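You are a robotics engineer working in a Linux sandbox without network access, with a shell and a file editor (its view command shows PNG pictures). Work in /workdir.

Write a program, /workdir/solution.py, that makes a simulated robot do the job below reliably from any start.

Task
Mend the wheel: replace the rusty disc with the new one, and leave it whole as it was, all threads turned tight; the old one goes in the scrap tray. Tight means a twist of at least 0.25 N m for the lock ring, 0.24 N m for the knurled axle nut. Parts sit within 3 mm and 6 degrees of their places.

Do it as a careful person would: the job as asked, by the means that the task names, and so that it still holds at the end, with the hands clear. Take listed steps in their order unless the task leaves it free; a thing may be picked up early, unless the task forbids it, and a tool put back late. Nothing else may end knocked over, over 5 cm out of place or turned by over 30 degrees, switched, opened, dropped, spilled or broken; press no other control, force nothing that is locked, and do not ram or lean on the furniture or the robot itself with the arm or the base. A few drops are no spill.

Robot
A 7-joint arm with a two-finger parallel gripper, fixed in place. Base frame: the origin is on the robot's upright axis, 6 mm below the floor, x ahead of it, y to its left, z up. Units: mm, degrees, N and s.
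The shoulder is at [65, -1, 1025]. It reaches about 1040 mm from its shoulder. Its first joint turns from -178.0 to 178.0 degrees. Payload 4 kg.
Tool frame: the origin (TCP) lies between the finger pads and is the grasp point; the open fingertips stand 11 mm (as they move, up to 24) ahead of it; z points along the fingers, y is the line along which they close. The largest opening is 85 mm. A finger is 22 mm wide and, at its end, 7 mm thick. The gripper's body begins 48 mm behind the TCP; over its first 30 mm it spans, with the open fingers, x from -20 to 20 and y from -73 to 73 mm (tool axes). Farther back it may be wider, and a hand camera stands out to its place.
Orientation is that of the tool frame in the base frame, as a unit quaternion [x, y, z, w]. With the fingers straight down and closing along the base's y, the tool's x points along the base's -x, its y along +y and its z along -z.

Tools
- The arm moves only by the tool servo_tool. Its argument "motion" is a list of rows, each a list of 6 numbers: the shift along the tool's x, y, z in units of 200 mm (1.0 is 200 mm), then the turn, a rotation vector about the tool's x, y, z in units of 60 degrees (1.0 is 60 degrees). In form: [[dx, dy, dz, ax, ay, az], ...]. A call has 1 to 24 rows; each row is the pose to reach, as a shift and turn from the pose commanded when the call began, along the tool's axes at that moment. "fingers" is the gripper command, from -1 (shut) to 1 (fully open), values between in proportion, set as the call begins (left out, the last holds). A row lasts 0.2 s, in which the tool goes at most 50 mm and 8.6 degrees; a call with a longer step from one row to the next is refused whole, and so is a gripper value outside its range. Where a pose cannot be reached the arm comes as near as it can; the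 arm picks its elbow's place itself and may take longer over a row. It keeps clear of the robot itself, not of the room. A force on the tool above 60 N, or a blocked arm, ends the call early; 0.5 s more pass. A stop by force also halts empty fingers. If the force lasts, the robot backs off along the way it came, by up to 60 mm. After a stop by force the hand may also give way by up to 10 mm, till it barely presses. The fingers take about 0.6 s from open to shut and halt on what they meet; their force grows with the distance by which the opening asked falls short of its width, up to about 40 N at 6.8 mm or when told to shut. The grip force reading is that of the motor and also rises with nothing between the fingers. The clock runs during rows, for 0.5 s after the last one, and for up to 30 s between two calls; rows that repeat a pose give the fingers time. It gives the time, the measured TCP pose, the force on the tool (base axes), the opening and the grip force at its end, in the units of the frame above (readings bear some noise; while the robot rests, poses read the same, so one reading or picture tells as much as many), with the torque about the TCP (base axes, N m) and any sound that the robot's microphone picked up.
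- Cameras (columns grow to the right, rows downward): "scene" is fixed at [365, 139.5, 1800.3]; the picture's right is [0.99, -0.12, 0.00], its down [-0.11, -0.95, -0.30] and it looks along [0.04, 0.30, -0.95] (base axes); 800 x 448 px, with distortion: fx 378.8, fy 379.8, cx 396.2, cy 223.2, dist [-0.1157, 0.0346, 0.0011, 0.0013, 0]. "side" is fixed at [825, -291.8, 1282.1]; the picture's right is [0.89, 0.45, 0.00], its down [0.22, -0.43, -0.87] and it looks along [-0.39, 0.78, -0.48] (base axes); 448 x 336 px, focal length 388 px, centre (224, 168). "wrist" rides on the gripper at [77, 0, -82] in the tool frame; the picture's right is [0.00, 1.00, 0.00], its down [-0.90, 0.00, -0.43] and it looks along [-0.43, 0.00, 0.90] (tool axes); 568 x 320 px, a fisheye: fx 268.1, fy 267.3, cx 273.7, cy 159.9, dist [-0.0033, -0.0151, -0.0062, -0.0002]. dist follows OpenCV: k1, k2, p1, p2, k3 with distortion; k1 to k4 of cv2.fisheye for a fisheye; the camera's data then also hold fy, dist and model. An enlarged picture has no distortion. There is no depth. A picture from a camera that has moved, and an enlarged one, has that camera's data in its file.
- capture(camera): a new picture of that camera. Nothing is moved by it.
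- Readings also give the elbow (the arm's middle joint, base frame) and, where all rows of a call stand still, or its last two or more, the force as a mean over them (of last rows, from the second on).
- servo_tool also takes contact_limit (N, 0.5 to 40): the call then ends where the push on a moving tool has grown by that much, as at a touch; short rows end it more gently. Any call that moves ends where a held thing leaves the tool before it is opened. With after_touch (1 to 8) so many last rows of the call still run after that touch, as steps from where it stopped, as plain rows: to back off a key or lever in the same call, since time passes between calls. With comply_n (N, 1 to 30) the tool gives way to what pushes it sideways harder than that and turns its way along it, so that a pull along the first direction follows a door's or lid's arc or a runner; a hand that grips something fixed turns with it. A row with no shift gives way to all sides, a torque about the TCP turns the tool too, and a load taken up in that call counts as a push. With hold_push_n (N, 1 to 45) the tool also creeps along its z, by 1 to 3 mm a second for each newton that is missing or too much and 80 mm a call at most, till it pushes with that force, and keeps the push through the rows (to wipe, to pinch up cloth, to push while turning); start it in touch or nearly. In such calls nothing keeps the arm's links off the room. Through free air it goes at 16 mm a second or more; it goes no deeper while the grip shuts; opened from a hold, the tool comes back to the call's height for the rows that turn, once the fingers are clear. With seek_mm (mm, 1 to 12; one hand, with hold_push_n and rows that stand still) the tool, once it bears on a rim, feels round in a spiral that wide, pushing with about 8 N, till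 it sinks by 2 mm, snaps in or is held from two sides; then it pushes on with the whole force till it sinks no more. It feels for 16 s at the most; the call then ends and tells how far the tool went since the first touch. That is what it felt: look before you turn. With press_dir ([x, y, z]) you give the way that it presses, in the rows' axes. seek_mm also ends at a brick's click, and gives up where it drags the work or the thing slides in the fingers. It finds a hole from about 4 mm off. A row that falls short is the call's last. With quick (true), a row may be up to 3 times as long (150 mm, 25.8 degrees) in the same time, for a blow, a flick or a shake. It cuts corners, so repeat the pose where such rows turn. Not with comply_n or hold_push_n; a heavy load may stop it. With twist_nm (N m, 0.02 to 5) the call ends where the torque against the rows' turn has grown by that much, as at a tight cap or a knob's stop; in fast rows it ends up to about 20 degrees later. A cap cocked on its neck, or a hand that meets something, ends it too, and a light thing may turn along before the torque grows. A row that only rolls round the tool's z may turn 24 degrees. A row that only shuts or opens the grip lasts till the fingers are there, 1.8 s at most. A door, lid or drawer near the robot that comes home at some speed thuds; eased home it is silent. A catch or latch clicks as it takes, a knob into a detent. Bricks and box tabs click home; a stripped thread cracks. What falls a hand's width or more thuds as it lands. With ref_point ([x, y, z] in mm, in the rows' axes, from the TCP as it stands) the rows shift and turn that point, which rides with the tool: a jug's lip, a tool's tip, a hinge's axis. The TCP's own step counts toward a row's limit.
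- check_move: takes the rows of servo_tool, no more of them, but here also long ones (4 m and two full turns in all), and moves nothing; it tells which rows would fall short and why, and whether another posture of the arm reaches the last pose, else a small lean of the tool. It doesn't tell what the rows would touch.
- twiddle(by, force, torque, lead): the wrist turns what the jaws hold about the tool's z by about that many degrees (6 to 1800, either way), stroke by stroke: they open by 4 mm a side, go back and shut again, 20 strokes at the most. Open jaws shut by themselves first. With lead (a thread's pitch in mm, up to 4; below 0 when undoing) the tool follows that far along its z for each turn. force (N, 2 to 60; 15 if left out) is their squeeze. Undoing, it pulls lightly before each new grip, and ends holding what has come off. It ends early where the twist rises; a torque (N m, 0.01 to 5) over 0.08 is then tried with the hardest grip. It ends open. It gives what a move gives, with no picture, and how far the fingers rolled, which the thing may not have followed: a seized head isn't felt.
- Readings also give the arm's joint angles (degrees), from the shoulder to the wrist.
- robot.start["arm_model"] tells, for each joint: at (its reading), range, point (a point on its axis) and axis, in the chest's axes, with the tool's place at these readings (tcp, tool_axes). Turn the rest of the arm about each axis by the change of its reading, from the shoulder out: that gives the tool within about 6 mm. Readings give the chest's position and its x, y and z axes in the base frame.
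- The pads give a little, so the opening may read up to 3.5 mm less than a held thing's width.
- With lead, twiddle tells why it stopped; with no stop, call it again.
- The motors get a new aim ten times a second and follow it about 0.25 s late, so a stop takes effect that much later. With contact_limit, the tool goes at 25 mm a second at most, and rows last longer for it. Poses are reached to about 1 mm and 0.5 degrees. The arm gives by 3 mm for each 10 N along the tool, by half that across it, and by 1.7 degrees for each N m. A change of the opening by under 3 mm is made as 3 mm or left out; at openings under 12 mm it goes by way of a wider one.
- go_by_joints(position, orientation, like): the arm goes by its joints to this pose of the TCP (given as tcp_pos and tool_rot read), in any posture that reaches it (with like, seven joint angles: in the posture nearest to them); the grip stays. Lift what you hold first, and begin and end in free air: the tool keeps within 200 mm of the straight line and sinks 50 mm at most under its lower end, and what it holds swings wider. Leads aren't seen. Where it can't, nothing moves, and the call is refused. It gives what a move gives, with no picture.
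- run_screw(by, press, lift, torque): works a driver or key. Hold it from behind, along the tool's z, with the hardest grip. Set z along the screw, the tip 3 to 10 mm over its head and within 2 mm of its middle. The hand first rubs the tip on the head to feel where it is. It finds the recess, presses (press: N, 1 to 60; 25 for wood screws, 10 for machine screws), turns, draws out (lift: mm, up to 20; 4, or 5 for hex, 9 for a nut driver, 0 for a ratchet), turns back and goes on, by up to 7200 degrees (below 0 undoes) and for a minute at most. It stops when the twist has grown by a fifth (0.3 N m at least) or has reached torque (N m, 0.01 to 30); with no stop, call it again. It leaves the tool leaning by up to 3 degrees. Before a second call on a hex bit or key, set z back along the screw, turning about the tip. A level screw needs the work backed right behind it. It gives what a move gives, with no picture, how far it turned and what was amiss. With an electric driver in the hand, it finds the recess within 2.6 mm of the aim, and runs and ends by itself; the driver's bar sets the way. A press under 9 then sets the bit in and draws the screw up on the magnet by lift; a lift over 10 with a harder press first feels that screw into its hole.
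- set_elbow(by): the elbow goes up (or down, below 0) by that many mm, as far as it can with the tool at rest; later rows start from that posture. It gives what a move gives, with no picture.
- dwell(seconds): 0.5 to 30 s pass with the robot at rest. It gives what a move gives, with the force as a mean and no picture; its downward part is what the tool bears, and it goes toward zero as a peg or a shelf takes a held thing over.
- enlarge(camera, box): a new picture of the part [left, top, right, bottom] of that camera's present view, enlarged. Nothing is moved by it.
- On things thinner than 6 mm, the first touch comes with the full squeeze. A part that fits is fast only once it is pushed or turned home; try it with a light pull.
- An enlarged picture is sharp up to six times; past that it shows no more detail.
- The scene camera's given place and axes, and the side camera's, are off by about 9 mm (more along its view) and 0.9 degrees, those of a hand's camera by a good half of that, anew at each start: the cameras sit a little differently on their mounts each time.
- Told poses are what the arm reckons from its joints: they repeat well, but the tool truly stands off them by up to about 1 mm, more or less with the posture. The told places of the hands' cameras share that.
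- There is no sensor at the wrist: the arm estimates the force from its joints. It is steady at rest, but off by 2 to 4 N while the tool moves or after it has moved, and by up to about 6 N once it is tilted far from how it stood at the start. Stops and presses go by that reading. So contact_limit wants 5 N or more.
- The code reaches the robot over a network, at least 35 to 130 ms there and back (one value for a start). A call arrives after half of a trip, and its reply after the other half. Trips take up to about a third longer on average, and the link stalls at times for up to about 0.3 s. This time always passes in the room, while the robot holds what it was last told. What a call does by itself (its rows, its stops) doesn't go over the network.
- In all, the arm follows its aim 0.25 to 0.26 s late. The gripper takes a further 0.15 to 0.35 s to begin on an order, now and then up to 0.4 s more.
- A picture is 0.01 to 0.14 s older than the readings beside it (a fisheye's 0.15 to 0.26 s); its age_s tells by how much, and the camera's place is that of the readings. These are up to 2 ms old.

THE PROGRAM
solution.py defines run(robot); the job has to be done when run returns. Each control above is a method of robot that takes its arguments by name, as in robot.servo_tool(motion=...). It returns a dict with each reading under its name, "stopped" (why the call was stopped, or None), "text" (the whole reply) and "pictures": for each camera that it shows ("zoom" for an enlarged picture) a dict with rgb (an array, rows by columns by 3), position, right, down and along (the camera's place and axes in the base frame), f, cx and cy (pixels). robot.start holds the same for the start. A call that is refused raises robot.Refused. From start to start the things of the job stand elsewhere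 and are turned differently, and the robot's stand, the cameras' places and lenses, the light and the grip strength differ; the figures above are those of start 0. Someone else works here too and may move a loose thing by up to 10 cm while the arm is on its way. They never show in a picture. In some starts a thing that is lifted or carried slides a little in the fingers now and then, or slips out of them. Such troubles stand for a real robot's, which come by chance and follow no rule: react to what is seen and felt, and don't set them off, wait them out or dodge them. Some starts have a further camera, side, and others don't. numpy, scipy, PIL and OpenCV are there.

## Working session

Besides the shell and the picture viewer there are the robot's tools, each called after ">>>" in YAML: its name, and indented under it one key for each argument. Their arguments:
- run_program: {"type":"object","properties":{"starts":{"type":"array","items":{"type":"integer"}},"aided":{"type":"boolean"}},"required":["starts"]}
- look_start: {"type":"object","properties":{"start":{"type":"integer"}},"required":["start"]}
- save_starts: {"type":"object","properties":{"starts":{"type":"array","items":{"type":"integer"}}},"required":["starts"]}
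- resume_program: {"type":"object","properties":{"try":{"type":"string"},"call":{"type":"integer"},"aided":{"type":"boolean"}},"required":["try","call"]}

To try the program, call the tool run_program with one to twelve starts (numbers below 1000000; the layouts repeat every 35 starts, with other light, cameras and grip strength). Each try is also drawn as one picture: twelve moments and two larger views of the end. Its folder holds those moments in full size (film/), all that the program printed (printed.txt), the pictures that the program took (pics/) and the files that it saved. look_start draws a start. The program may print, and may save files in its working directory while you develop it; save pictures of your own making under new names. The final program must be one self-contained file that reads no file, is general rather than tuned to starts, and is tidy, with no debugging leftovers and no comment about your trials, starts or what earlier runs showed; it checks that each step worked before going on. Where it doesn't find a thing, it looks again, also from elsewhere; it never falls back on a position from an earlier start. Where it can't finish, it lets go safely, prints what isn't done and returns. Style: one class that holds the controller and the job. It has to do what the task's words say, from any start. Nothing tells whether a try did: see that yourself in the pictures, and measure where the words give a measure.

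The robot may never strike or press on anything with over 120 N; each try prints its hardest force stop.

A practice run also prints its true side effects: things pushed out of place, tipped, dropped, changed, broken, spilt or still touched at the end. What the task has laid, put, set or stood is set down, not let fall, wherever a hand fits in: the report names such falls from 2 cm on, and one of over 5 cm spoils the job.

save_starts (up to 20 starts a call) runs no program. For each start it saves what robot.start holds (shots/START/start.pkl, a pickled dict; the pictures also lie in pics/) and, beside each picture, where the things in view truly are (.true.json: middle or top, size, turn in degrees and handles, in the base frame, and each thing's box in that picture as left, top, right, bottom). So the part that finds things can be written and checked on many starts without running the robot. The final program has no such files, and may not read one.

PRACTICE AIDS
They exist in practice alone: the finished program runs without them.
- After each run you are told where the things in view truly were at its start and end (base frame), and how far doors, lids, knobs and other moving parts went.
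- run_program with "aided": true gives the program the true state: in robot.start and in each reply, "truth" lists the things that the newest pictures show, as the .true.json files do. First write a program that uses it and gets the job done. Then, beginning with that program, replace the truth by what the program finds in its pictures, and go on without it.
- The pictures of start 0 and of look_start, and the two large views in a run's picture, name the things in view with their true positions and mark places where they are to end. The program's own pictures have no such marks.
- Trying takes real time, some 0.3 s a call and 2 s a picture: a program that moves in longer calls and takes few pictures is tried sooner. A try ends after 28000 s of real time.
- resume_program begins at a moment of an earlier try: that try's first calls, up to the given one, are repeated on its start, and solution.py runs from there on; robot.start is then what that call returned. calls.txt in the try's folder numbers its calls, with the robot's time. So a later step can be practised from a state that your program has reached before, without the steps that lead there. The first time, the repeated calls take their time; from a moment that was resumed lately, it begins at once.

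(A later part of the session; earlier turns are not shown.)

```bash
cd /workdir && cat src/c_vision.py src/d_motion.py
```

```text
    # ---------------------------------------------------------------- seeing

    @staticmethod
    def turn(vector):
        """The rotation matrix of a rotation vector in degrees."""
        return Rotation.from_rotvec(vector, degrees=True).as_matrix()

    @staticmethod
    def fingertips(opening):
        """How far the fingertips stand ahead of the TCP."""
        return 11 + 57.15 * (np.sqrt(1 - (opening / 114.3 - 0.094) ** 2) - 0.759)

    def hand_boxes(self, opening):
        """The gripper's body and fingers as boxes (low corner, high corner) in the tool frame."""
        half, tip = opening / 2, self.fingertips(opening)
        boxes = [((-22, -45, -110), (22, 45, -47))]
        for x, inner, outer, back, front in ((11.5, 0, 8, 39, 0), (9, 5, 17, 45, 8),
                                             (21, 0, 40, 90, 37)):
            boxes += [((-x, half + inner, tip - back), (x, half + outer, tip - front)),
                      ((-x, -half - outer, tip - back), (x, -half - inner, tip - front))]
        return np.array(boxes)

    @staticmethod
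    def make_view(picture, tool=None):
        """A picture with its camera; tool is the hand's state if that camera rides on it."""
        image = 20 * np.sqrt(picture["rgb"].astype(np.float32) + 8)
        return Record(
            image=cv2.GaussianBlur(image, (0, 0), 0.8), tool=tool, fields={},
            axes=np.column_stack([picture[k] for k in ("right", "down", "along")]),
            origin=np.array(picture["position"], float),
            focal=np.array([picture["f"], picture.get("fy", picture["f"])]),
            centre=np.array([picture["cx"], picture["cy"]]),
            model=picture.get("model"), dist=picture.get("dist"))

    def eye(self, view):
        """The camera's axes and place, with the calibration of the hand's camera applied."""
        if view.tool is None:
            return view.axes, view.origin
        return (view.axes @ self.turn(self.camera_error[3:]),
                view.origin + view.axes @ self.camera_error[:3])

    def project(self, view, points):
        """The pixels (column, row) at which points of the base frame appear."""
        axes, origin = self.eye(view)
        x, y, z = np.moveaxis((points - origin) @ axes, -1, 0)
        if view.model == "fisheye":
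            off = np.hypot(x, y) + 1e-9
            angle = np.arctan2(off, z)
            bent = np.minimum(angle, 1.3)
            scale = angle * np.polyval([*view.dist[::-1], 1], bent ** 2) / off
            u, v = x * scale, y * scale
        else:
            u, v = x / np.maximum(z, 1), y / np.maximum(z, 1)
            if view.dist is not None:
                k1, k2, p1, p2, k3 = view.dist
                r2 = np.minimum(u * u + v * v, 2)
                scale = 1 + r2 * (k1 + r2 * (k2 + r2 * k3))
                u, v = (u * scale + 2 * p1 * u * v + p2 * (r2 + 2 * u * u),
                        v * scale + 2 * p2 * u * v + p1 * (r2 + 2 * v * v))
        return np.stack([u, v], axis=-1) * view.focal + view.centre

    def visible(self, view, points, things):
        """Which points are in the picture and hidden neither by the things nor by the hand."""
        eye = self.eye(view)[1]
        pixels = self.project(view, points)
        seen = ((pixels > 3) & (pixels < np.array(view.image.shape[1::-1]) - 4)).all(axis=1)
        if view.model == "fisheye":
            seen &= np.linalg.norm(pixels - view.centre, axis=1) < 1.02 * view.focal[0]
        for thing in things:
            start = (points - thing.origin) @ thing.axes
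            ray = (eye - points) @ thing.axes + 1e-9
            a, b, c = (np.einsum("ij,ij->i", p[:, :2], q[:, :2])
                       for p, q in ((ray, ray), (ray, start), (start, start)))
            for inner, outer, low, high in thing.solids:
                ends = (np.array([[low + 0.35], [high - 0.35]]) - start[:, 2]) / ray[:, 2]
                first, last = np.maximum(ends.min(axis=0), 0), np.minimum(ends.max(axis=0), 1)
                t = np.array([np.clip(-b / a, first, last), first, last])
                off = a * t * t + 2 * b * t + c
                seen &= ~((last > first) & (off[0] < (outer - 0.35) ** 2)
                          & (off.max(axis=0) > (inner + 0.35) ** 2))
        if view.tool is not None:
            start = (points - view.tool.origin) @ view.tool.axes
            ray = (eye - points) @ view.tool.axes + 1e-9
            for low, high in self.hand_boxes(view.tool.opening):
                near, far = (low - 1 - start) / ray, (high + 1 - start) / ray
                seen &= (np.minimum(np.maximum(near, far).min(axis=1), 1)
                         < np.maximum(np.minimum(near, far).max(axis=1), 0))
        return seen

    def outline(self, view, thing):
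        """The thing's visible edges: their points, and the picture's unit normals there."""
        segments = thing.edges
        x, y, _ = (self.eye(view)[1] - thing.origin) @ thing.axes
        if 0 < thing.flank < np.hypot(x, y) / 2:
            angle = np.arctan2(y, x) + np.arccos(thing.flank / np.hypot(x, y)) * np.array([-1, 1])
            feet = thing.flank * np.c_[np.cos(angle), np.sin(angle), 0 * angle]
            rungs = (np.arange(1, thing.height)[:, None] + [0, 0.01])[..., None] * UP
            segments = np.vstack([segments, feet[0] + rungs, feet[1] + rungs])
        segments = segments @ thing.axes.T + thing.origin
        segments = segments[self.visible(view, segments[:, 0], [thing, *self.besides(thing)])]
        ends = self.project(view, segments)
        normals = (ends[:, 1] - ends[:, 0])[:, ::-1] * [1, -1]
        return segments[:, 0], normals / (np.linalg.norm(normals, axis=1, keepdims=True) + 1e-12)

    def shown(self, view, thing):
        """The share of a thing's edges that are in view."""
        return len(self.outline(view, thing)[0]) / len(thing.edges)

    def resolution(self, view, point):
        """Pixels per millimetre at a point."""
        return view.focal[0] / np.linalg.norm(point - self.eye(view)[1])

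    @staticmethod
    def edge_field(view, shrink):
        """Edge directions of the shrunk picture, as doubled angles of length up to one."""
        if shrink not in view.fields:
            image = cv2.GaussianBlur(view.image, (0, 0), 0.7 * shrink)[::shrink, ::shrink]
            slope = (cv2.Sobel(image, -1, 1, 0) + 1j * cv2.Sobel(image, -1, 0, 1)) / 8
            doubled = (slope ** 2).sum(axis=2)
            view.fields[shrink] = np.pad(doubled / (np.abs(doubled) + 20), 1)
        return view.fields[shrink]

    def edges_at(self, view, points, shrink=1):
        """The picture's edge directions at points of the base frame."""
        field = self.edge_field(view, shrink)
        pixels = self.project(view, points) / shrink + 1.5
        cells = np.clip(pixels, 0, np.array(field.shape[::-1]) - 1).astype(int)
        return field[cells[..., 1], cells[..., 0]]

    @staticmethod
    def grid(reach, step):
        """Shifts on a lattice, out to the given reach along each of three axes."""
        spans = [step * np.arange(-(r // step), r // step + 1) for r in reach]
        return np.stack(np.meshgrid(*spans, indexing="ij"), axis=-1).reshape(-1, 3)

    def spins(self, thing, count):
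        """The thing's axes, turned about its own axis through one period of its symmetry."""
        count = count if thing.period else 1
        return [thing.axes @ self.turn(UP * thing.period * k / count) for k in range(count)]

    def tumbles(self, limit, count=70):
        """Axes that tilt every way, evenly spread from upright to the limit."""
        k = np.arange(count if limit else 1)
        tilt = np.degrees(np.arccos(1 - k / (count - 1) * (1 - np.cos(np.radians(limit)))))
        return self.turn(np.c_[np.cos(2.4 * k), np.sin(2.4 * k), 0 * k] * tilt[:, None])

    def search(self, view, thing, edges, attitudes, middles, reach, step):
        """Guesses at a thing's pose, the best first: for each attitude and middle, a copy of it
        with these edges, shifted within reach to where it matches the picture best."""
        guesses, shifts = [], self.grid((reach, reach, 0), step)
        for axes, middle in product(attitudes, middles):
            guess = copy(thing)
            guess.edges, guess.axes = edges, axes
            guess.origin = middle - axes[:, 2] * thing.height / 2
            points, normals = self.outline(view, guess)
            if len(points) > 0.15 * len(edges):
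                some = np.linspace(0, len(points) - 1, 120 if reach else len(points)).astype(int)
                shrink = max(1, round(0.6 * step * self.resolution(view, middle)))
                seen = self.edges_at(view, points[some] + shifts[:, None], shrink)
                wanted = (normals[some] @ [1, -1j]) ** 2
                match = (seen @ (wanted - wanted.mean())).real / len(some)
                match *= np.sqrt(len(points) / len(edges))
                guess.score, guess.origin = match.max(), guess.origin + shifts[match.argmax()]
                guesses.append(guess)
        return sorted(guesses, key=lambda guess: -guess.score)

    def edge_offsets(self, view, points, normals, reach):
        """How far along each normal the picture's likeliest edge lies, and its weight."""
        steps = np.arange(-reach - 1, reach + 2)
        profile = 0
        for side in (-1, 0, 1):
            start = self.project(view, points) + side * normals[:, ::-1] * [1, -1]
            line = (start[:, None] + steps[:, None] * normals[:, None]).astype(np.float32)
            profile += cv2.remap(view.image, line, None, cv2.INTER_LINEAR,
                                 borderMode=cv2.BORDER_REPLICATE)
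        slope = np.linalg.norm(profile[:, 2:] - profile[:, :-2], axis=2) / 6
        before, here, after = slope[:, :-2], slope[:, 1:-1], slope[:, 2:]
        offset = steps[2:-2] + 0.5 * (before - after) / np.minimum(before - 2 * here + after, -1e-6)
        strength = np.where((here >= before) & (here > after) & (here > 2), here, 0)
        rating = np.minimum(strength, 25) ** 0.7 * np.exp(-0.5 * (offset / (0.6 * reach)) ** 2)
        pick = np.arange(len(points)), rating.argmax(axis=1)
        return np.where(strength[pick] > 0, offset[pick], reach), np.minimum(strength[pick] / 12, 1)

    def refine(self, views, thing, reaches, sway, seen_at=None):
        """Draws the thing's pose onto the edges in the views, and scores the share of them found.

        sway is how far its tilt may be off. Given seen_at, where each view alone puts the thing,
        the camera's mount is fitted too.
        """
        calibrate = seen_at is not None
        prior = np.r_[10, 10, 10, sway, sway, 5, np.repeat([5, 1] if calibrate else [1e-4, 1e-4], 3),
                      np.full(3 * len(views), 0.25 if calibrate else 1e-3)] ** -2.0
        total = np.zeros(len(prior))
        if calibrate:
            total[12:] = (seen_at - thing.origin).ravel()
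        for reach in reaches:
            rows, found = [], []
            for k, view in enumerate(views):
                own = slice(12 + 3 * k, 15 + 3 * k)
                points, normals = self.outline(view, thing)
                if len(points) < 0.15 * len(thing.edges):
                    continue
                points = points + total[own]
                scale = self.resolution(view, thing.origin)
                span = max(3, int(reach * scale) + 2)
                offsets, weights = self.edge_offsets(view, points, normals, span)
                moved = self.project(view, points[:, None] + 0.1 * np.eye(3))
                pull = np.einsum("nij,nj->ni", moved - self.project(view, points)[:, None],
                                 normals) / 0.1
                jacobian = np.zeros((len(points), len(prior)))
                jacobian[:, 0:3], jacobian[:, own] = pull, pull
                jacobian[:, 3:6] = np.radians(np.cross(points - thing.origin, pull))
                jacobian[:, 6:9] = -pull @ view.axes
                jacobian[:, 9:12] = -np.radians(np.cross(points - view.origin, pull)) @ view.axes
                rows.append((jacobian, offsets, weights, np.full(len(points), max(0.5, span / 6))))
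                aligned = (self.edges_at(view, points) * (normals @ [1, -1j]) ** 2).real > 0.4
                found.append(aligned & (np.abs(offsets) < 1 + 0.08 * scale))
            if not rows:
                thing.score = 0.0
                return
            jacobian, offsets, weights, spread = (np.concatenate(part) for part in zip(*rows))
            step = np.zeros(len(prior))
            for softness in (3, 3, 1, 1, 1, 1):
                misfit = (jacobian @ step - offsets) / (softness * spread)
                weighted = jacobian.T * (weights / (1 + misfit ** 2))
                step = np.linalg.solve(weighted @ jacobian + np.diag(prior),
                                       weighted @ offsets - prior * total)
            total += step
            thing.origin, thing.axes = thing.origin + step[0:3], self.turn(step[3:6]) @ thing.axes
            thing.score = np.concatenate(found).mean()
            if calibrate:
                self.camera_error = self.camera_error + step[6:12]

    def sketches(self, view, thing, middle, reach, lift, attitudes):
        """Rough guesses at a thing that lies within reach of a middle, and within lift in depth."""
        ray = middle - self.eye(view)[1]
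        depths = np.linspace(-lift, lift, 9) if len(attitudes) == 1 else np.r_[-0.7, 0, 0.7] * lift
        middles = middle + np.outer(depths, ray / np.linalg.norm(ray))
        return self.search(view, thing, thing.sketch, attitudes, middles, reach,
                           2 if thing.radius < 60 else 3)

    def fit(self, view, thing, reach, lift=6.0, tilt=0):
        """Finds a thing near its pose: level, or tilted up to a limit. Returns whether it did."""
        sway, fine = 5 if tilt else 1e-3, (1.2, 0.8, 0.5, 0.3, 0.2)
        best = copy(thing)
        if not tilt:
            best.axes = self.turn(UP * self.bearing(thing.axes[:, 0]))
        self.refine([view], best, fine, sway)
        guesses = [] if best.score > SURE else self.sketches(
            view, thing, self.middle(thing), reach, lift, self.tumbles(tilt))
        for guess in guesses[:8]:
            self.refine([view], guess, (3, 2, 2, 1, 1), sway)
            for spun in self.search(view, guess, thing.edges, self.spins(guess, 24),
                                    [self.middle(guess)], 0, 1)[:1]:
                self.refine([view], spun, fine, sway)
                best = max(best, spun, key=lambda guess: guess.score)
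            if best.score > SURE:
                break
        print("== fit", thing.name, round(best.score, 2), self.middle(best), round(self.tilt(best), 1), len(guesses))
        if best.score > FOUND:
            thing.axes, thing.origin, thing.score = best.axes, best.origin, best.score
        return best.score > FOUND
    # ---------------------------------------------------------------- moving

    @staticmethod
    def wrap(angle, period=360.0):
        return (angle + period / 2) % period - period / 2

    @staticmethod
    def bearing(vector):
        return np.degrees(np.arctan2(vector[1], vector[0]))

    @staticmethod
    def apart(points, other):
        """The level distance between points."""
        return np.linalg.norm((points - other)[..., :2], axis=-1)

    def heading(self, point):
        """The direction of a point from the arm's first joint."""
        return self.bearing(point - SHOULDER)

    def attitude(self, yaw, lean=0.0):
        """Tool axes with the camera towards yaw and the fingers leaning that way too."""
        return self.turn(UP * yaw) @ np.diag([1.0, -1.0, -1.0]) @ self.turn([0, lean, 0])

    @staticmethod
    def within_reach(point, axes):
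        """The point, or if it is too far for the tool held so, the nearest one at its height."""
        wrist = point - HAND * axes[:, 2] - SHOULDER
        limit = np.sqrt((UPPER_ARM + FOREARM - 6) ** 2 - wrist[2] ** 2)
        return point - np.r_[wrist[:2], 0] * max(0, 1 - limit / np.linalg.norm(wrist[:2]))

    def reachable(self, point, axes):
        """Whether the arm, elbow up, can hold the tool so."""
        wrist = point - HAND * axes[:, 2] - SHOULDER
        span = np.linalg.norm(wrist)
        if not 380 < span < UPPER_ARM + FOREARM - 6:
            return False
        sag = np.degrees(np.arccos((span ** 2 + FOREARM ** 2 - UPPER_ARM ** 2)
                                   / (2 * span * FOREARM)))
        hinge = np.cross(UP, wrist)
        forearm = self.turn(hinge / np.linalg.norm(hinge) * sag) @ wrist / span
        return forearm @ axes[:, 2] > np.cos(np.radians(114))

    def note(self, reply):
        """Keeps a reply's readings; a held part rides with the tool."""
        self.reading = reply
        self.tool = Record(axes=Rotation.from_quat(reply["tool_rot"]).as_matrix(),
                           origin=np.array(reply["tcp_pos"], float), opening=reply["grip_width"])
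        if self.held:
            self.held.axes = self.tool.axes @ self.hold.axes
            self.held.origin = self.tool.origin + self.tool.axes @ self.hold.origin

    def adopt_pose(self):
        """Takes the measured pose as the commanded one, with the yaw on the wrist's own turn."""
        axes = self.tool.axes
        near = self.heading(self.tool.origin) + self.reading["joint angles"][6]
        self.aim = Record(origin=self.tool.origin.copy(), axes=axes, checks=0,
                          yaw=near + self.wrap(self.bearing(axes[:, 1]) + 90 - near),
                          lean=np.degrees(np.arctan2(axes[2, 0], -axes[2, 2])))

    def rest(self):
        """Lets the arm settle in free air, and corrects the reckoning of the commanded pose."""
        self.note(self.robot.dwell(seconds=0.5))
        aim = self.aim
        aim.checks = min(aim.checks + 1, 4)
        twist = Rotation.from_matrix(self.tool.axes @ aim.axes.T).as_rotvec(degrees=True)
        aim.origin = aim.origin + (self.tool.origin - aim.origin) / (aim.checks + 1)
        aim.axes = self.turn(twist / (aim.checks + 1)) @ aim.axes
        self.check_hold()

    def check_hold(self):
        if self.held and ("left the tool" in (self.reading["stopped"] or "")
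                          or self.tool.opening < self.hold.width - 7):
            part, self.held = self.held, None
            part.lost = True
            raise self.Mishap(f"the {part.name} slipped out of the fingers")

    def servo(self, rows, **options):
        """Runs rows of shifts (mm) and turns (degrees); returns False if a limit ended them."""
        motion = np.array(rows, float) / [200, 200, 200, 60, 60, 60]
        self.note(self.robot.servo_tool(motion=motion.tolist(), **options))
        stop = self.reading["stopped"] or ""
        short = "out of reach" in self.reading["text"]
        if short or "hold_push_n" in options or (stop and "row's line" not in stop):
            self.adopt_pose()
        self.check_hold()
        if short or (stop and "asked" not in stop and "hold_push_n" not in options):
            raise self.Mishap(stop or "a pose was out of reach")
        return not stop

    def follow(self, poses, **options):
        """Goes through poses (x, y, z, yaw, lean); returns False if a touch ended the move."""
        for first in range(0, len(poses), 20):
            aim, leg = self.aim, poses[first:first + 20]
            rows = [np.r_[(pose[:3] - aim.origin) @ aim.axes, Rotation.from_matrix(
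                aim.axes.T @ self.attitude(*pose[3:])).as_rotvec(degrees=True)] for pose in leg]
            arrived, end = self.servo(rows, **options), leg[-1]
            if not arrived:
                start = np.r_[aim.origin, aim.yaw, aim.lean]
                way = end - start
                done = (self.tool.origin - aim.origin) @ way[:3] / (way[:3] @ way[:3] + 1e-9)
                end, aim.checks = start + way * np.clip(done, 0, 1), 0
            aim.origin, (aim.yaw, aim.lean), aim.axes = end[:3], end[3:], self.attitude(*end[3:])
            if not arrived:
                return False
        return True

    def line(self, point, yaw, lean, step):
        """Poses on the straight way to a goal; what is None stays as it is."""
        aim = self.aim
        start = np.r_[aim.origin, aim.yaw, aim.lean]
        way = np.r_[aim.origin if point is None else point, aim.yaw if yaw is None else yaw,
                    aim.lean if lean is None else lean] - start
        count = int(max(np.linalg.norm(way[:3]) / step, np.linalg.norm(way[3:]) / 8)) + 1
        return start + way * np.arange(1, count + 1)[:, None] / count

    def move(self, point=None, yaw=None, lean=None, step=45.0, **options):
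        return self.follow(self.line(point, yaw, lean, step), **options)

    def feel(self, point, step=4.0):
        """Moves slowly to a point; returns False if something was touched on the way."""
        return self.move(point, step=step, contact_limit=TOUCH)

    def clear_height(self, points, lean=0.0):
        """The least heights at which the TCP passes over everything at these points."""
        hang, girth = 26.0, self.tool.opening / 2 + 58 + 2 * max(abs(lean), abs(self.aim.lean))
        if self.held:
            hang = max(hang, self.tool.origin[2] - self.underside(self.held))
            girth = max(girth, self.held.radius + 28)
        near_axle = self.apart(points, self.wheel.origin) < girth
        return self.wheel.origin[2] + np.where(near_axle, AXLE_TIP, TYRE_TOP) + hang + 12

    def pace(self):
        """The length of a row's step: parts are carried gently."""
        return 14.0 if self.held else 28.0

    def rise(self):
        height = self.clear_height(self.aim.origin)
        if self.aim.origin[2] < height - 4:
            self.move(self.within_reach(np.r_[self.aim.origin[:2], height], self.aim.axes),
                      step=self.pace())

    def travel(self, point, yaw, lean=0.0):
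        """Goes to a point, or as far over it as is clear, passing over the wheel and its axle."""
        self.rise()
        step = self.pace()
        point = np.r_[point[:2], max(point[2], self.clear_height(point, lean))]
        poses = self.line(self.within_reach(point, self.attitude(yaw, lean)), yaw, lean, step)
        need = self.clear_height(poses[:, :3], lean)
        if not self.held:
            need = np.maximum(need, poses[:, 2])
        need[0], need[-1] = max(need[0], self.aim.origin[2] - step), point[2]
        rows_apart = np.abs(np.subtract.outer(*[np.arange(len(poses))] * 2))
        poses[:, 2] = np.minimum((need - step * rows_apart).max(axis=1),
                                 self.aim.origin[2] + 34 * (rows_apart[0] + 1))
        for pose in poses:
            pose[:3] = self.within_reach(pose[:3], self.attitude(*pose[3:]))
        self.follow(poses)

    def roll(self, angle, rise=0.0, step=23.0, **options):
        """Turns the upright tool anticlockwise seen from above; False if a twist ended it."""
        count = int(abs(angle) / step) + 1
        rows = [np.array([0, 0, -rise, 0, 0, -angle]) * k / count for k in range(1, count + 1)]
        if not self.servo(rows, **options):
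            return False
        self.aim.origin = self.aim.origin - self.aim.axes[:, 2] * rise
        self.aim.axes, self.aim.yaw = self.aim.axes @ self.turn(-UP * angle), self.aim.yaw + angle
        return True

    def set_opening(self, opening):
        if abs(min(opening, 85) - self.tool.opening) > 3:
            self.servo([np.zeros(6)], fingers=float(np.clip(opening / 42.5 - 1, -1, 1)))

    def look(self, point=None, radius=None, settle=True):
        """A view from the hand: all of it, or enlarged round a point."""
        if settle:
            self.rest()
        if point is None:
            picture = self.robot.capture(camera="wrist")["pictures"]["wrist"]
            return self.make_view(picture, self.tool)
        lens = self.lens
        lens.axes = self.tool.axes @ self.mount.axes
        lens.origin = self.tool.origin + self.tool.axes @ self.mount.origin
        size = np.array(lens.image.shape[1::-1])
        half = int(np.clip(radius * self.resolution(lens, point), 45, size[1] // 2))
        margin = [half + 15, half]
        middle = np.clip(self.project(lens, point), margin, size - margin).astype(int)
        reply = self.robot.enlarge(camera="wrist", box=np.r_[middle - half, middle + half].tolist())
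        return self.make_view(reply["pictures"]["zoom"], self.tool)
```

```bash
cd /workdir && cat src/e_find.py
```

```text
    # ---------------------------------------------------------------- finding

    def distinct(self, guesses):
        """The best guess at each place, the best first."""
        kept = []
        for guess in sorted(guesses, key=lambda guess: -guess.score):
            if all(self.apart(guess.origin, other.origin) > guess.radius for other in kept):
                kept.append(guess)
        return kept

    def scan(self, view, thing, centre, reach, step, attitudes):
        """Rough guesses at a thing anywhere round a centre, the best first."""
        tile = step * (2 * round(50 / step) + 1)
        tiles = centre + self.grid((reach + tile / 2, reach + tile / 2, 0), tile)
        tiles = tiles[np.abs(self.apart(tiles, SHOULDER) - 650) < 350] + UP * thing.height / 2
        guesses = self.search(view, thing, thing.sketch, attitudes, tiles, tile / 2, step)
        return self.distinct(guess for guess in guesses[:300] if self.plausible(view, guess))

    def place_stack(self):
        for part in self.stack:
            part.origin = self.wheel.origin + UP * part.level

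    def fit_wheel(self, view, near, lift=6.0):
        """Fits the wheel's pose near a place; returns whether it is there."""
        wheel, whole = self.wheel, self.assembly()
        whole.origin = near
        if not self.fit(view, whole, 27, lift):
            return False
        wheel.axes, wheel.origin = whole.axes, np.r_[whole.origin[:2], near[2]]
        if not self.table:
            wheel.origin = whole.origin
        self.place_stack()
        return True

    def spot_wheel(self, view, height):
        """Looks for the wheel all over a view of a table at about that height."""
        guesses = self.scan(view, self.wheel, np.r_[SHOULDER[:2], height], 900, 5, [np.eye(3)])
        return any(self.fit_wheel(self.look(guess.origin + UP * DISC_SEAT, 120, settle=False),
                                  guess.origin, 28) for guess in guesses[:2])

    def spot_tray(self, view):
        """Looks for the tray round its last place; three of its sides have to show."""
        tray = self.tray
        centre = np.r_[tray.origin[:2], self.wheel.origin[2]]
        for guess in self.scan(view, tray, centre, 200, 4, self.spins(tray, 12))[:2]:
            self.refine([view], guess, (6, 5, 4, 3, 2, 1, 0.5), 1e-3)
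            print("== tray", round(guess.score, 2), round(self.shown(view, guess), 2), guess.origin)
            if guess.score * self.shown(view, guess) > 0.65 and abs(guess.origin[2] - centre[2]) < 9:
                tray.axes, tray.origin = guess.axes, np.r_[guess.origin[:2], centre[2]]
                return True
        return False

    def colours(self, view, points):
        """The logarithms of the picture's colours at points of the base frame."""
        pixels = np.clip(self.project(view, points) + 0.5, 0, np.array(view.image.shape[1::-1]) - 1)
        return np.log(view.image[pixels[:, 1].astype(int), pixels[:, 0].astype(int)])

    def plausible(self, view, guess):
        """Whether a guess at a part is above the table and clear of the other parts; a disc also
        has to show its face, with or without rust."""
        if guess.name in (self.wheel.name, self.tray.name):
            return True
        if guess.radius > 60:
            plate = self.grooves[:, 0] @ guess.axes.T + guess.origin
            colours = self.colours(view, plate[self.visible(view, plate, self.besides(guess))])
            rusty = np.sum(colours[:, 0] - colours[:, 2] > 0.15) > len(colours) / 2
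            ray = self.eye(view)[1] - guess.origin
            if (ray @ guess.axes[:, 2] < 0.4 * np.linalg.norm(ray)
                    or rusty != (guess.name == self.old_disc.name)):
                return False
        return self.underside(guess) > self.wheel.origin[2] - 20 and all(
            np.linalg.norm(self.middle(guess) - self.middle(other)) > 8
            for other in self.besides(guess) if other not in (self.wheel, self.tray))

    def likely_places(self, view, part):
        """Guesses at a part on the table, the wheel or the axle, the best first."""
        wheel, likely = self.wheel.origin, []
        for centre, reach in ((np.r_[view.tool.origin[:2], wheel[2] + part.radius / 5], 380),
                              (wheel + UP * TYRE_TOP, 100), (wheel + UP * (AXLE_TIP - 20), 0)):
            for guess in self.scan(view, part, centre, reach, 2.5 if part.radius < 60 else 4,
                                   self.tumbles(part.steepest, 30))[:2 + reach // 70]:
                closer = self.sketches(view, part, self.middle(guess), 4 + part.radius / 6, 24,
                                       self.tumbles(part.steepest))
                likely += [guess for guess in closer[:10] if self.plausible(view, guess)][:1]
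        return self.distinct(likely)

    def spot_part(self, view, part):
        """Looks for a part all over a view, and closely wherever it seems to be."""
        likely = self.likely_places(view, part)
        print("== likely", [(round(float(g.score), 2), self.middle(g).round()) for g in likely[:5]])
        for guess in likely[:4]:
            close = self.look(self.middle(guess), part.radius + 20, settle=False)
            guess.edges = part.edges
            if (self.fit(close, guess, 8, 16, part.steepest) and self.plausible(close, guess)
                    and self.shown(close, guess) > 0.3):
                part.axes, part.origin = guess.axes, guess.origin
                return True
        return False

    def overviews(self, point):
        """Wide views from high up, no farther out than the wheel: round a point first, then
        round the wheel and to its sides."""
        wheel = self.wheel.origin
        sides = [SHOULDER + self.turn(UP * turn) @ (wheel - SHOULDER) for turn in (35, -35)]
        if not self.held:
            self.rise()
            self.set_opening(85)
        for centre in (point, wheel, *sides):
            heading = self.heading(centre)
            out = np.clip(self.apart(centre, SHOULDER), 440, self.apart(wheel, SHOULDER) + 60)
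            station = np.r_[(SHOULDER + out * self.turn(UP * heading)[:, 0])[:2], wheel[2] + 210]
            for yaw in sorted(heading + np.array([-120, 0, 120]), key=lambda y: abs(y - self.aim.yaw)):
                self.travel(station, yaw)
                yield self.look()

    def locate(self, thing):
        """Finds a thing that is not where it was."""
        wheel = self.wheel
        thing.lost = True
        for view in self.overviews(thing.origin):
            if (self.spot_wheel(view, wheel.origin[2]) if thing is wheel else
                    self.spot_tray(view) if thing is self.tray else self.spot_part(view, thing)):
                break
        else:
            raise LookupError(f"the {thing.name} was not found")
        thing.lost = False
        if thing in (self.nut, self.ring) and self.apart(thing.origin, wheel.origin) < 2.5:
            thing.level = thing.origin[2] - wheel.origin[2]
            if thing.level < thing.seat + thing.thread + 1.5:
                self.stack.append(thing)

    def find_wheel(self):
        """Finds the wheel anywhere: the scene camera says where to look first."""
        scene = self.make_view(self.robot.capture(camera="scene")["pictures"]["scene"])
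        centre = np.r_[SHOULDER[:2], USUAL_TABLE_HEIGHT]
        guesses = self.scan(scene, self.wheel, centre, 900, 6, [np.eye(3)])
        for heading in [self.heading(guess.origin) for guess in guesses[:1]] + [45, 0, -45, 90, 135]:
            self.swing_to(heading, centre[2] + 320)
            if self.spot_wheel(self.look(), centre[2]):
                return
        raise self.Mishap("the wheel was not found")

    def swing_to(self, heading, height):
        """Brings the hand close in and high up, elbow up, to look out in a direction."""
        self.move(np.r_[self.aim.origin[:2], max(self.aim.origin[2], height - 100)])
        point = np.r_[(SHOULDER + 440 * self.turn(UP * heading)[:, 0])[:2], height]
        axes = Rotation.from_matrix(self.attitude(heading + 110))
        self.note(self.robot.go_by_joints(position=point.tolist(),
                                          orientation=axes.as_quat().tolist(),
                                          like=[heading, 20, 0, 85, 0, 75, 110]))
        self.adopt_pose()

    def calibrate(self):
        """Finds the error of the camera's mount from views all round the axle, and the wheel's
        height by a touch on the axle's tip. Returns wide views of the table."""
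        wheel, views, seen_at, wide = self.wheel, [], [], []
        heading = self.heading(wheel.origin)
        stations = [(turn, (0, 0, -210)) for turn in (110, 0, -110)]
        stations += [(-45, (-70, 70, -180)), (45, (-70, -70, -180)), (150, (0, 0, -180))]
        stations += [(turn, (0, 0, -158)) for turn in range(150, -151, -60)]
        for turn, offset in stations:
            point = wheel.origin + self.attitude(heading + turn) @ offset
            self.move(point, heading + turn)
            view = self.look(wheel.origin + UP * 80, 85)
            if not self.fit_wheel(view, wheel.origin, 16):
                raise self.Mishap("the wheel was lost from view")
            views.append(view)
            seen_at.append(wheel.origin)
            wheel.origin = np.mean(seen_at, axis=0)
            if offset[2] < -200:
                wide.append(self.look(settle=False))
        whole = self.assembly()
        self.refine(views, whole, (2, 2, 2, 1, 1, 0.6, 0.4), 0.1, np.array(seen_at))
        if whole.score < SURE:
            self.camera_error = np.zeros(6)
            raise self.Mishap("the views of the wheel do not agree")
        wheel.origin = whole.origin
        self.move(wheel.origin + UP * (AXLE_TIP + 45), heading - 90)
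        self.set_opening(0)
        if self.feel(wheel.origin + UP * (AXLE_TIP + 8), step=2.0):
            raise self.Mishap("the axle was not where it was seen")
        error = self.tool.origin[2] + PAD_GIVE - self.fingertips(0) - AXLE_TIP - wheel.origin[2]
        print("== cal", whole.score, error, self.camera_error, wheel.origin)
        self.camera_error[:3] += error * UP @ views[0].axes
        wheel.origin = wheel.origin + error * UP
        self.place_stack()
        self.rise()
        return wide

    def map_table(self, views):
        """Marks where the views show bare table, the room at each place, and what stands behind."""
        cells = self.wheel.origin + self.grid((600, 600, 0), 5)
        open_ground = np.ones(len(cells), bool)
        for thing in self.besides():
            open_ground &= self.apart(cells, thing.origin) > thing.radius + 25
        round_wheel = self.apart(cells, self.wheel.origin) < 2 * TYRE_RADIUS
        votes = np.zeros(len(cells))
        for view in views:
            seen = open_ground & self.visible(view, cells, self.besides())
            colour = self.colours(view, cells)
            colour -= np.median(colour[seen & round_wheel], axis=0)
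            shade = colour.mean(axis=1)
            plain = (np.abs(shade) < 0.17) & (np.abs(colour - shade[:, None]).max(axis=1) < 0.05)
            votes += seen * np.where(plain, 1.0, -0.9)
        foreign = (votes < 0).astype(np.uint8).reshape(round(np.sqrt(len(cells))), -1)
        foreign = cv2.morphologyEx(foreign, cv2.MORPH_OPEN, np.ones((3, 3), np.uint8))
        room = 5 * cv2.distanceTransform(1 - foreign, cv2.DIST_L2, 5).ravel()
        behind = self.apart(cells, SHOULDER) > self.apart(self.wheel.origin, SHOULDER) + 100
        self.table = Record(cells=cells[votes > 0], room=room[votes > 0],
                            tall=cells[behind & (room == 5)])

    def free_spot(self, part):
        """A bare place on the table, in reach and near the part, with room for the fingers."""
        cells = self.table.cells
        margin = np.minimum(self.table.room - part.radius - 20, 685 - self.apart(cells, SHOULDER))
        for other in self.besides(part):
            margin = np.minimum(margin, self.apart(cells, other.origin) - other.radius
                                - max(part.radius + 20, 65))
        merit = (np.minimum(self.table.room, 130) + 10 * np.minimum(margin, 0)
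                 - 0.3 * self.apart(cells, part.origin))
        if margin[merit.argmax()] < -20:
            raise self.Mishap(f"there is no room for the {part.name}")
        return cells[merit.argmax()].copy()

    def survey(self):
        """Finds the wheel, the tray, the new disc and the room on the table."""
        self.find_wheel()
        views = self.calibrate()
        for thing, spins in ((self.new_disc, 1), (self.tray, 9)):
            guesses = [guess for view in views for guess in self.scan(
                view, thing, self.wheel.origin, 480, 4, self.spins(thing, spins))
                if self.apart(guess.origin, self.wheel.origin) > TYRE_RADIUS]
            thing.origin = max(guesses, key=lambda guess: guess.score, default=self.wheel).origin
            self.locate(thing)
        self.map_table(views)
```

```bash
cd /workdir && cat src/f_handle.py
```

```text
    # ---------------------------------------------------------------- handling

    @staticmethod
    def span(part, axes):
        """A part's size between fingers that are held so."""
        return part.height if abs(part.axes[:, 2] @ axes[:, 1]) > 0.7 else part.width

    def grip(self, part):
        """Shuts the fingers on a part, which from then on rides with the tool."""
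        self.servo([np.zeros(6)], fingers=-1.0)
        if not -4.5 < self.tool.opening - self.span(part, self.tool.axes) < 2:
            raise self.Mishap(f"the fingers missed the {part.name}")
        self.note_hold(part)

    def note_hold(self, part):
        self.held = part
        self.hold = Record(axes=self.tool.axes.T @ part.axes, width=self.tool.opening,
                           origin=(part.origin - self.tool.origin) @ self.tool.axes)

    def release(self):
        self.held = None
        self.set_opening(self.hold.width + 14)

    def upright_lean(self):
        """The lean of the tool at which the held part stands upright, if there is one."""
        x, y, z = self.hold.axes[:, 2]
        return np.degrees(np.arctan2(x, -z)) if abs(y) < 0.7 else 0.0

    def look_at_held(self):
        """Looks how the held part sits between the fingers; returns whether it was made out."""
        part = self.held
        found = self.fit(self.look(self.middle(part), part.radius + 14), part, 6, 6, 25)
        self.note_hold(part)
        return found

    def clearance(self, point, axes, part):
        """The least gap between the hand at a pose and everything other than a part."""
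        boxes = np.vstack([self.hand_boxes(part.width + 14),
                           [((20, -30, -125), (100, 30, -65)), ((-45, -45, -HAND), (45, 45, -110))]])
        lattice = self.grid((2, 2, 2), 1) / 4 + 0.5
        points = (boxes[:, :1] + lattice * (boxes[:, 1:] - boxes[:, :1])).reshape(-1, 3)
        points, gaps = points @ axes.T + point, []
        for thing in self.besides(part):
            x, y, z = ((points - thing.origin) @ thing.axes).T
            off = np.hypot(x, y)
            gaps += [np.max([inner - off, off - outer, low - z, z - high], axis=0).min()
                     for inner, outer, low, high in thing.solids]
        spine = point + np.array([[55, 0, -95], [0, 0, -100], [0, 0, -200], [0, 0, -HAND]]) @ axes.T
        behind = self.apart(self.table.tall[:, None], spine).min(initial=np.inf)
        return min(*gaps, behind / 3)

    def choose_pose(self, part, options):
        """Of the options (cost, TCP, yaw, lean), the one in reach that suits best."""
        best = None
        for cost, point, yaw, lean in sorted(options, key=lambda option: option[0]):
            if best and cost > best[0]:
                break
            axes, heading = self.attitude(yaw, lean), self.heading(point)
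            turn = self.wrap(yaw - heading)
            above = np.r_[point[:2], max(point[2], self.clear_height(point, lean))]
            if abs(turn) < SWING and self.reachable(point, axes) and self.reachable(above, axes):
                squeeze = max(0, 25 - self.clearance(point, axes, part))
                cost += 0.02 * abs(turn) + 0.12 * squeeze ** 2
                if best is None or cost < best[0]:
                    best = cost, point, heading + turn, lean
        if best is None:
            raise self.Mishap(f"the place of the {part.name} is out of reach")
        print("== pose", np.round(best[0], 1), best[1], round(best[2]), round(best[3]))
        return best[1:]

    def grip_point(self, part, axes):
        """The TCP at which the fingers, held so, take as much of a part as they can."""
        x, y, z = part.axes[:, 2] @ axes
        tip = self.fingertips(self.span(part, axes))
        if -z < 0.69:
            return self.middle(part) - axes[:, 2] * (tip - 6)
        corner = np.clip(-19 * x, -8, 8)
        height = part.grip_from + 2 + (11 - abs(corner)) * abs(x)
        point = part.origin + part.axes[:, 2] * height - axes @ [corner, 0, tip]
        if self.apart(point, self.wheel.origin) < 25:
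            point[2] = max(point[2], self.wheel.origin[2] + AXLE_TIP - PALM)
        return point

    def grip_options(self, part):
        """The ways to grip a part as it lies; the sooner it can stand upright, the cheaper."""
        first = self.bearing(part.axes[:, 2]) if self.tilt(part) > 6 else self.heading(part.origin)
        for turn, lean in product(range(0, 360, 15), range(LEANS[0], LEANS[1] + 1, 5)):
            axes = self.attitude(first + turn, lean)
            x, y, z = part.axes[:, 2] @ axes
            upright = np.degrees(np.arctan2(x, -z))
            cost = 0.3 * abs(lean) + 25 * sum(np.trace(axes.T @ failed) > 2.7
                                              for failed in self.failed_grips)
            if abs(y) < 0.27 and (part.radius < 60 or abs(upright) < 46):
                cost += (30 * (abs(upright) > 6) + 0.2 * abs(upright) + 100 * abs(y)
                         + 0.5 * abs(upright - np.clip(upright, *LEANS)))
            elif abs(y) > 0.94:
                cost += 100
            else:
                continue
            yield cost, self.grip_point(part, axes), first + turn, lean

    def look_again(self, part):
        """Fits a loose part afresh where it was."""
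        view = self.look(self.middle(part), part.radius + 25)
        if not self.fit(view, part, 12, 10, part.steepest):
            part.lost = True
            raise self.Mishap(f"the {part.name} is not where it was")
        if self.tilt(part) < 3:
            self.fit(view, part, 2)

    def pick_up(self, part):
        """Takes a part from where it lies."""
        self.set_opening(85)
        for _ in range(2):
            point, yaw, lean = self.choose_pose(part, self.grip_options(part))
            axes, before = self.attitude(yaw, lean), part.axes[:, 2]
            self.travel(point, yaw, lean)
            self.look_again(part)
            if abs(part.axes[:, 2] @ before) > 0.995:
                break
        self.set_opening(self.span(part, axes) + 14)
        point = self.grip_point(part, axes)
        self.move(np.r_[point[:2], self.aim.origin[2]])
        if self.feel(point + UP * 24, step=5):
            self.look_again(part)
            point = self.grip_point(part, axes)
            self.move(np.r_[point[:2], self.aim.origin[2]])
            if not self.feel(point, step=3):
                self.move(self.aim.origin + UP)
        self.failed_grips.append(axes)
        if self.aim.origin[2] > point[2] + 5:
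            raise self.Mishap(f"the fingers met something on their way to the {part.name}")
        self.grip(part)
        if not self.move(self.aim.origin + UP * 15, step=3, contact_limit=14):
            self.release()
            raise self.Mishap(f"the {part.name} is stuck")
        self.rise()
        self.failed_grips = []

    def set_down(self, part, spot):
        """Lowers the held part at a spot, as upright as can be, lets go and looks at it."""
        upright, heading, options = self.upright_lean(), self.heading(spot), []
        middle = self.hold.origin + self.hold.axes[:, 2] * part.height / 2
        for turn, more in product(range(-150, 151, 15), range(-15, 31, 3)):
            lean = np.clip(upright + more, *LEANS)
            point = spot + UP * part.height / 2 - self.attitude(heading + turn, lean) @ middle
            options.append((3 * abs(more), point, heading + turn, lean))
        point, yaw, lean = self.choose_pose(part, options)
        self.travel(point, yaw, lean)
        if self.feel(np.r_[point[:2], self.aim.origin[2] + spot[2] + 12 - self.underside(part)], 5):
            self.feel(point - UP * 4, step=1.5)
        gap = self.underside(part) - spot[2]
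        print("== gap", part.name, round(gap, 1))
        if gap > 11:
            return False
        self.move(self.aim.origin + UP * 0.7)
        self.release()
        part.origin = part.origin - UP * max(gap, 0)
        self.move(self.aim.origin + UP * 45, step=25)
        self.look_again(part)
        return True

    def park(self, part):
        """Stands the held part on the table; one that is left on its side is taken again."""
        for _ in range(4):
            spot = self.free_spot(part)
            if not self.set_down(part, spot):
                self.table.room[self.apart(self.table.cells, spot) < 70] = 0
            elif self.tilt(part) < 10:
                return
            else:
                self.pick_up(part)
        raise self.Mishap(f"the {part.name} could not be stood on the table")
```

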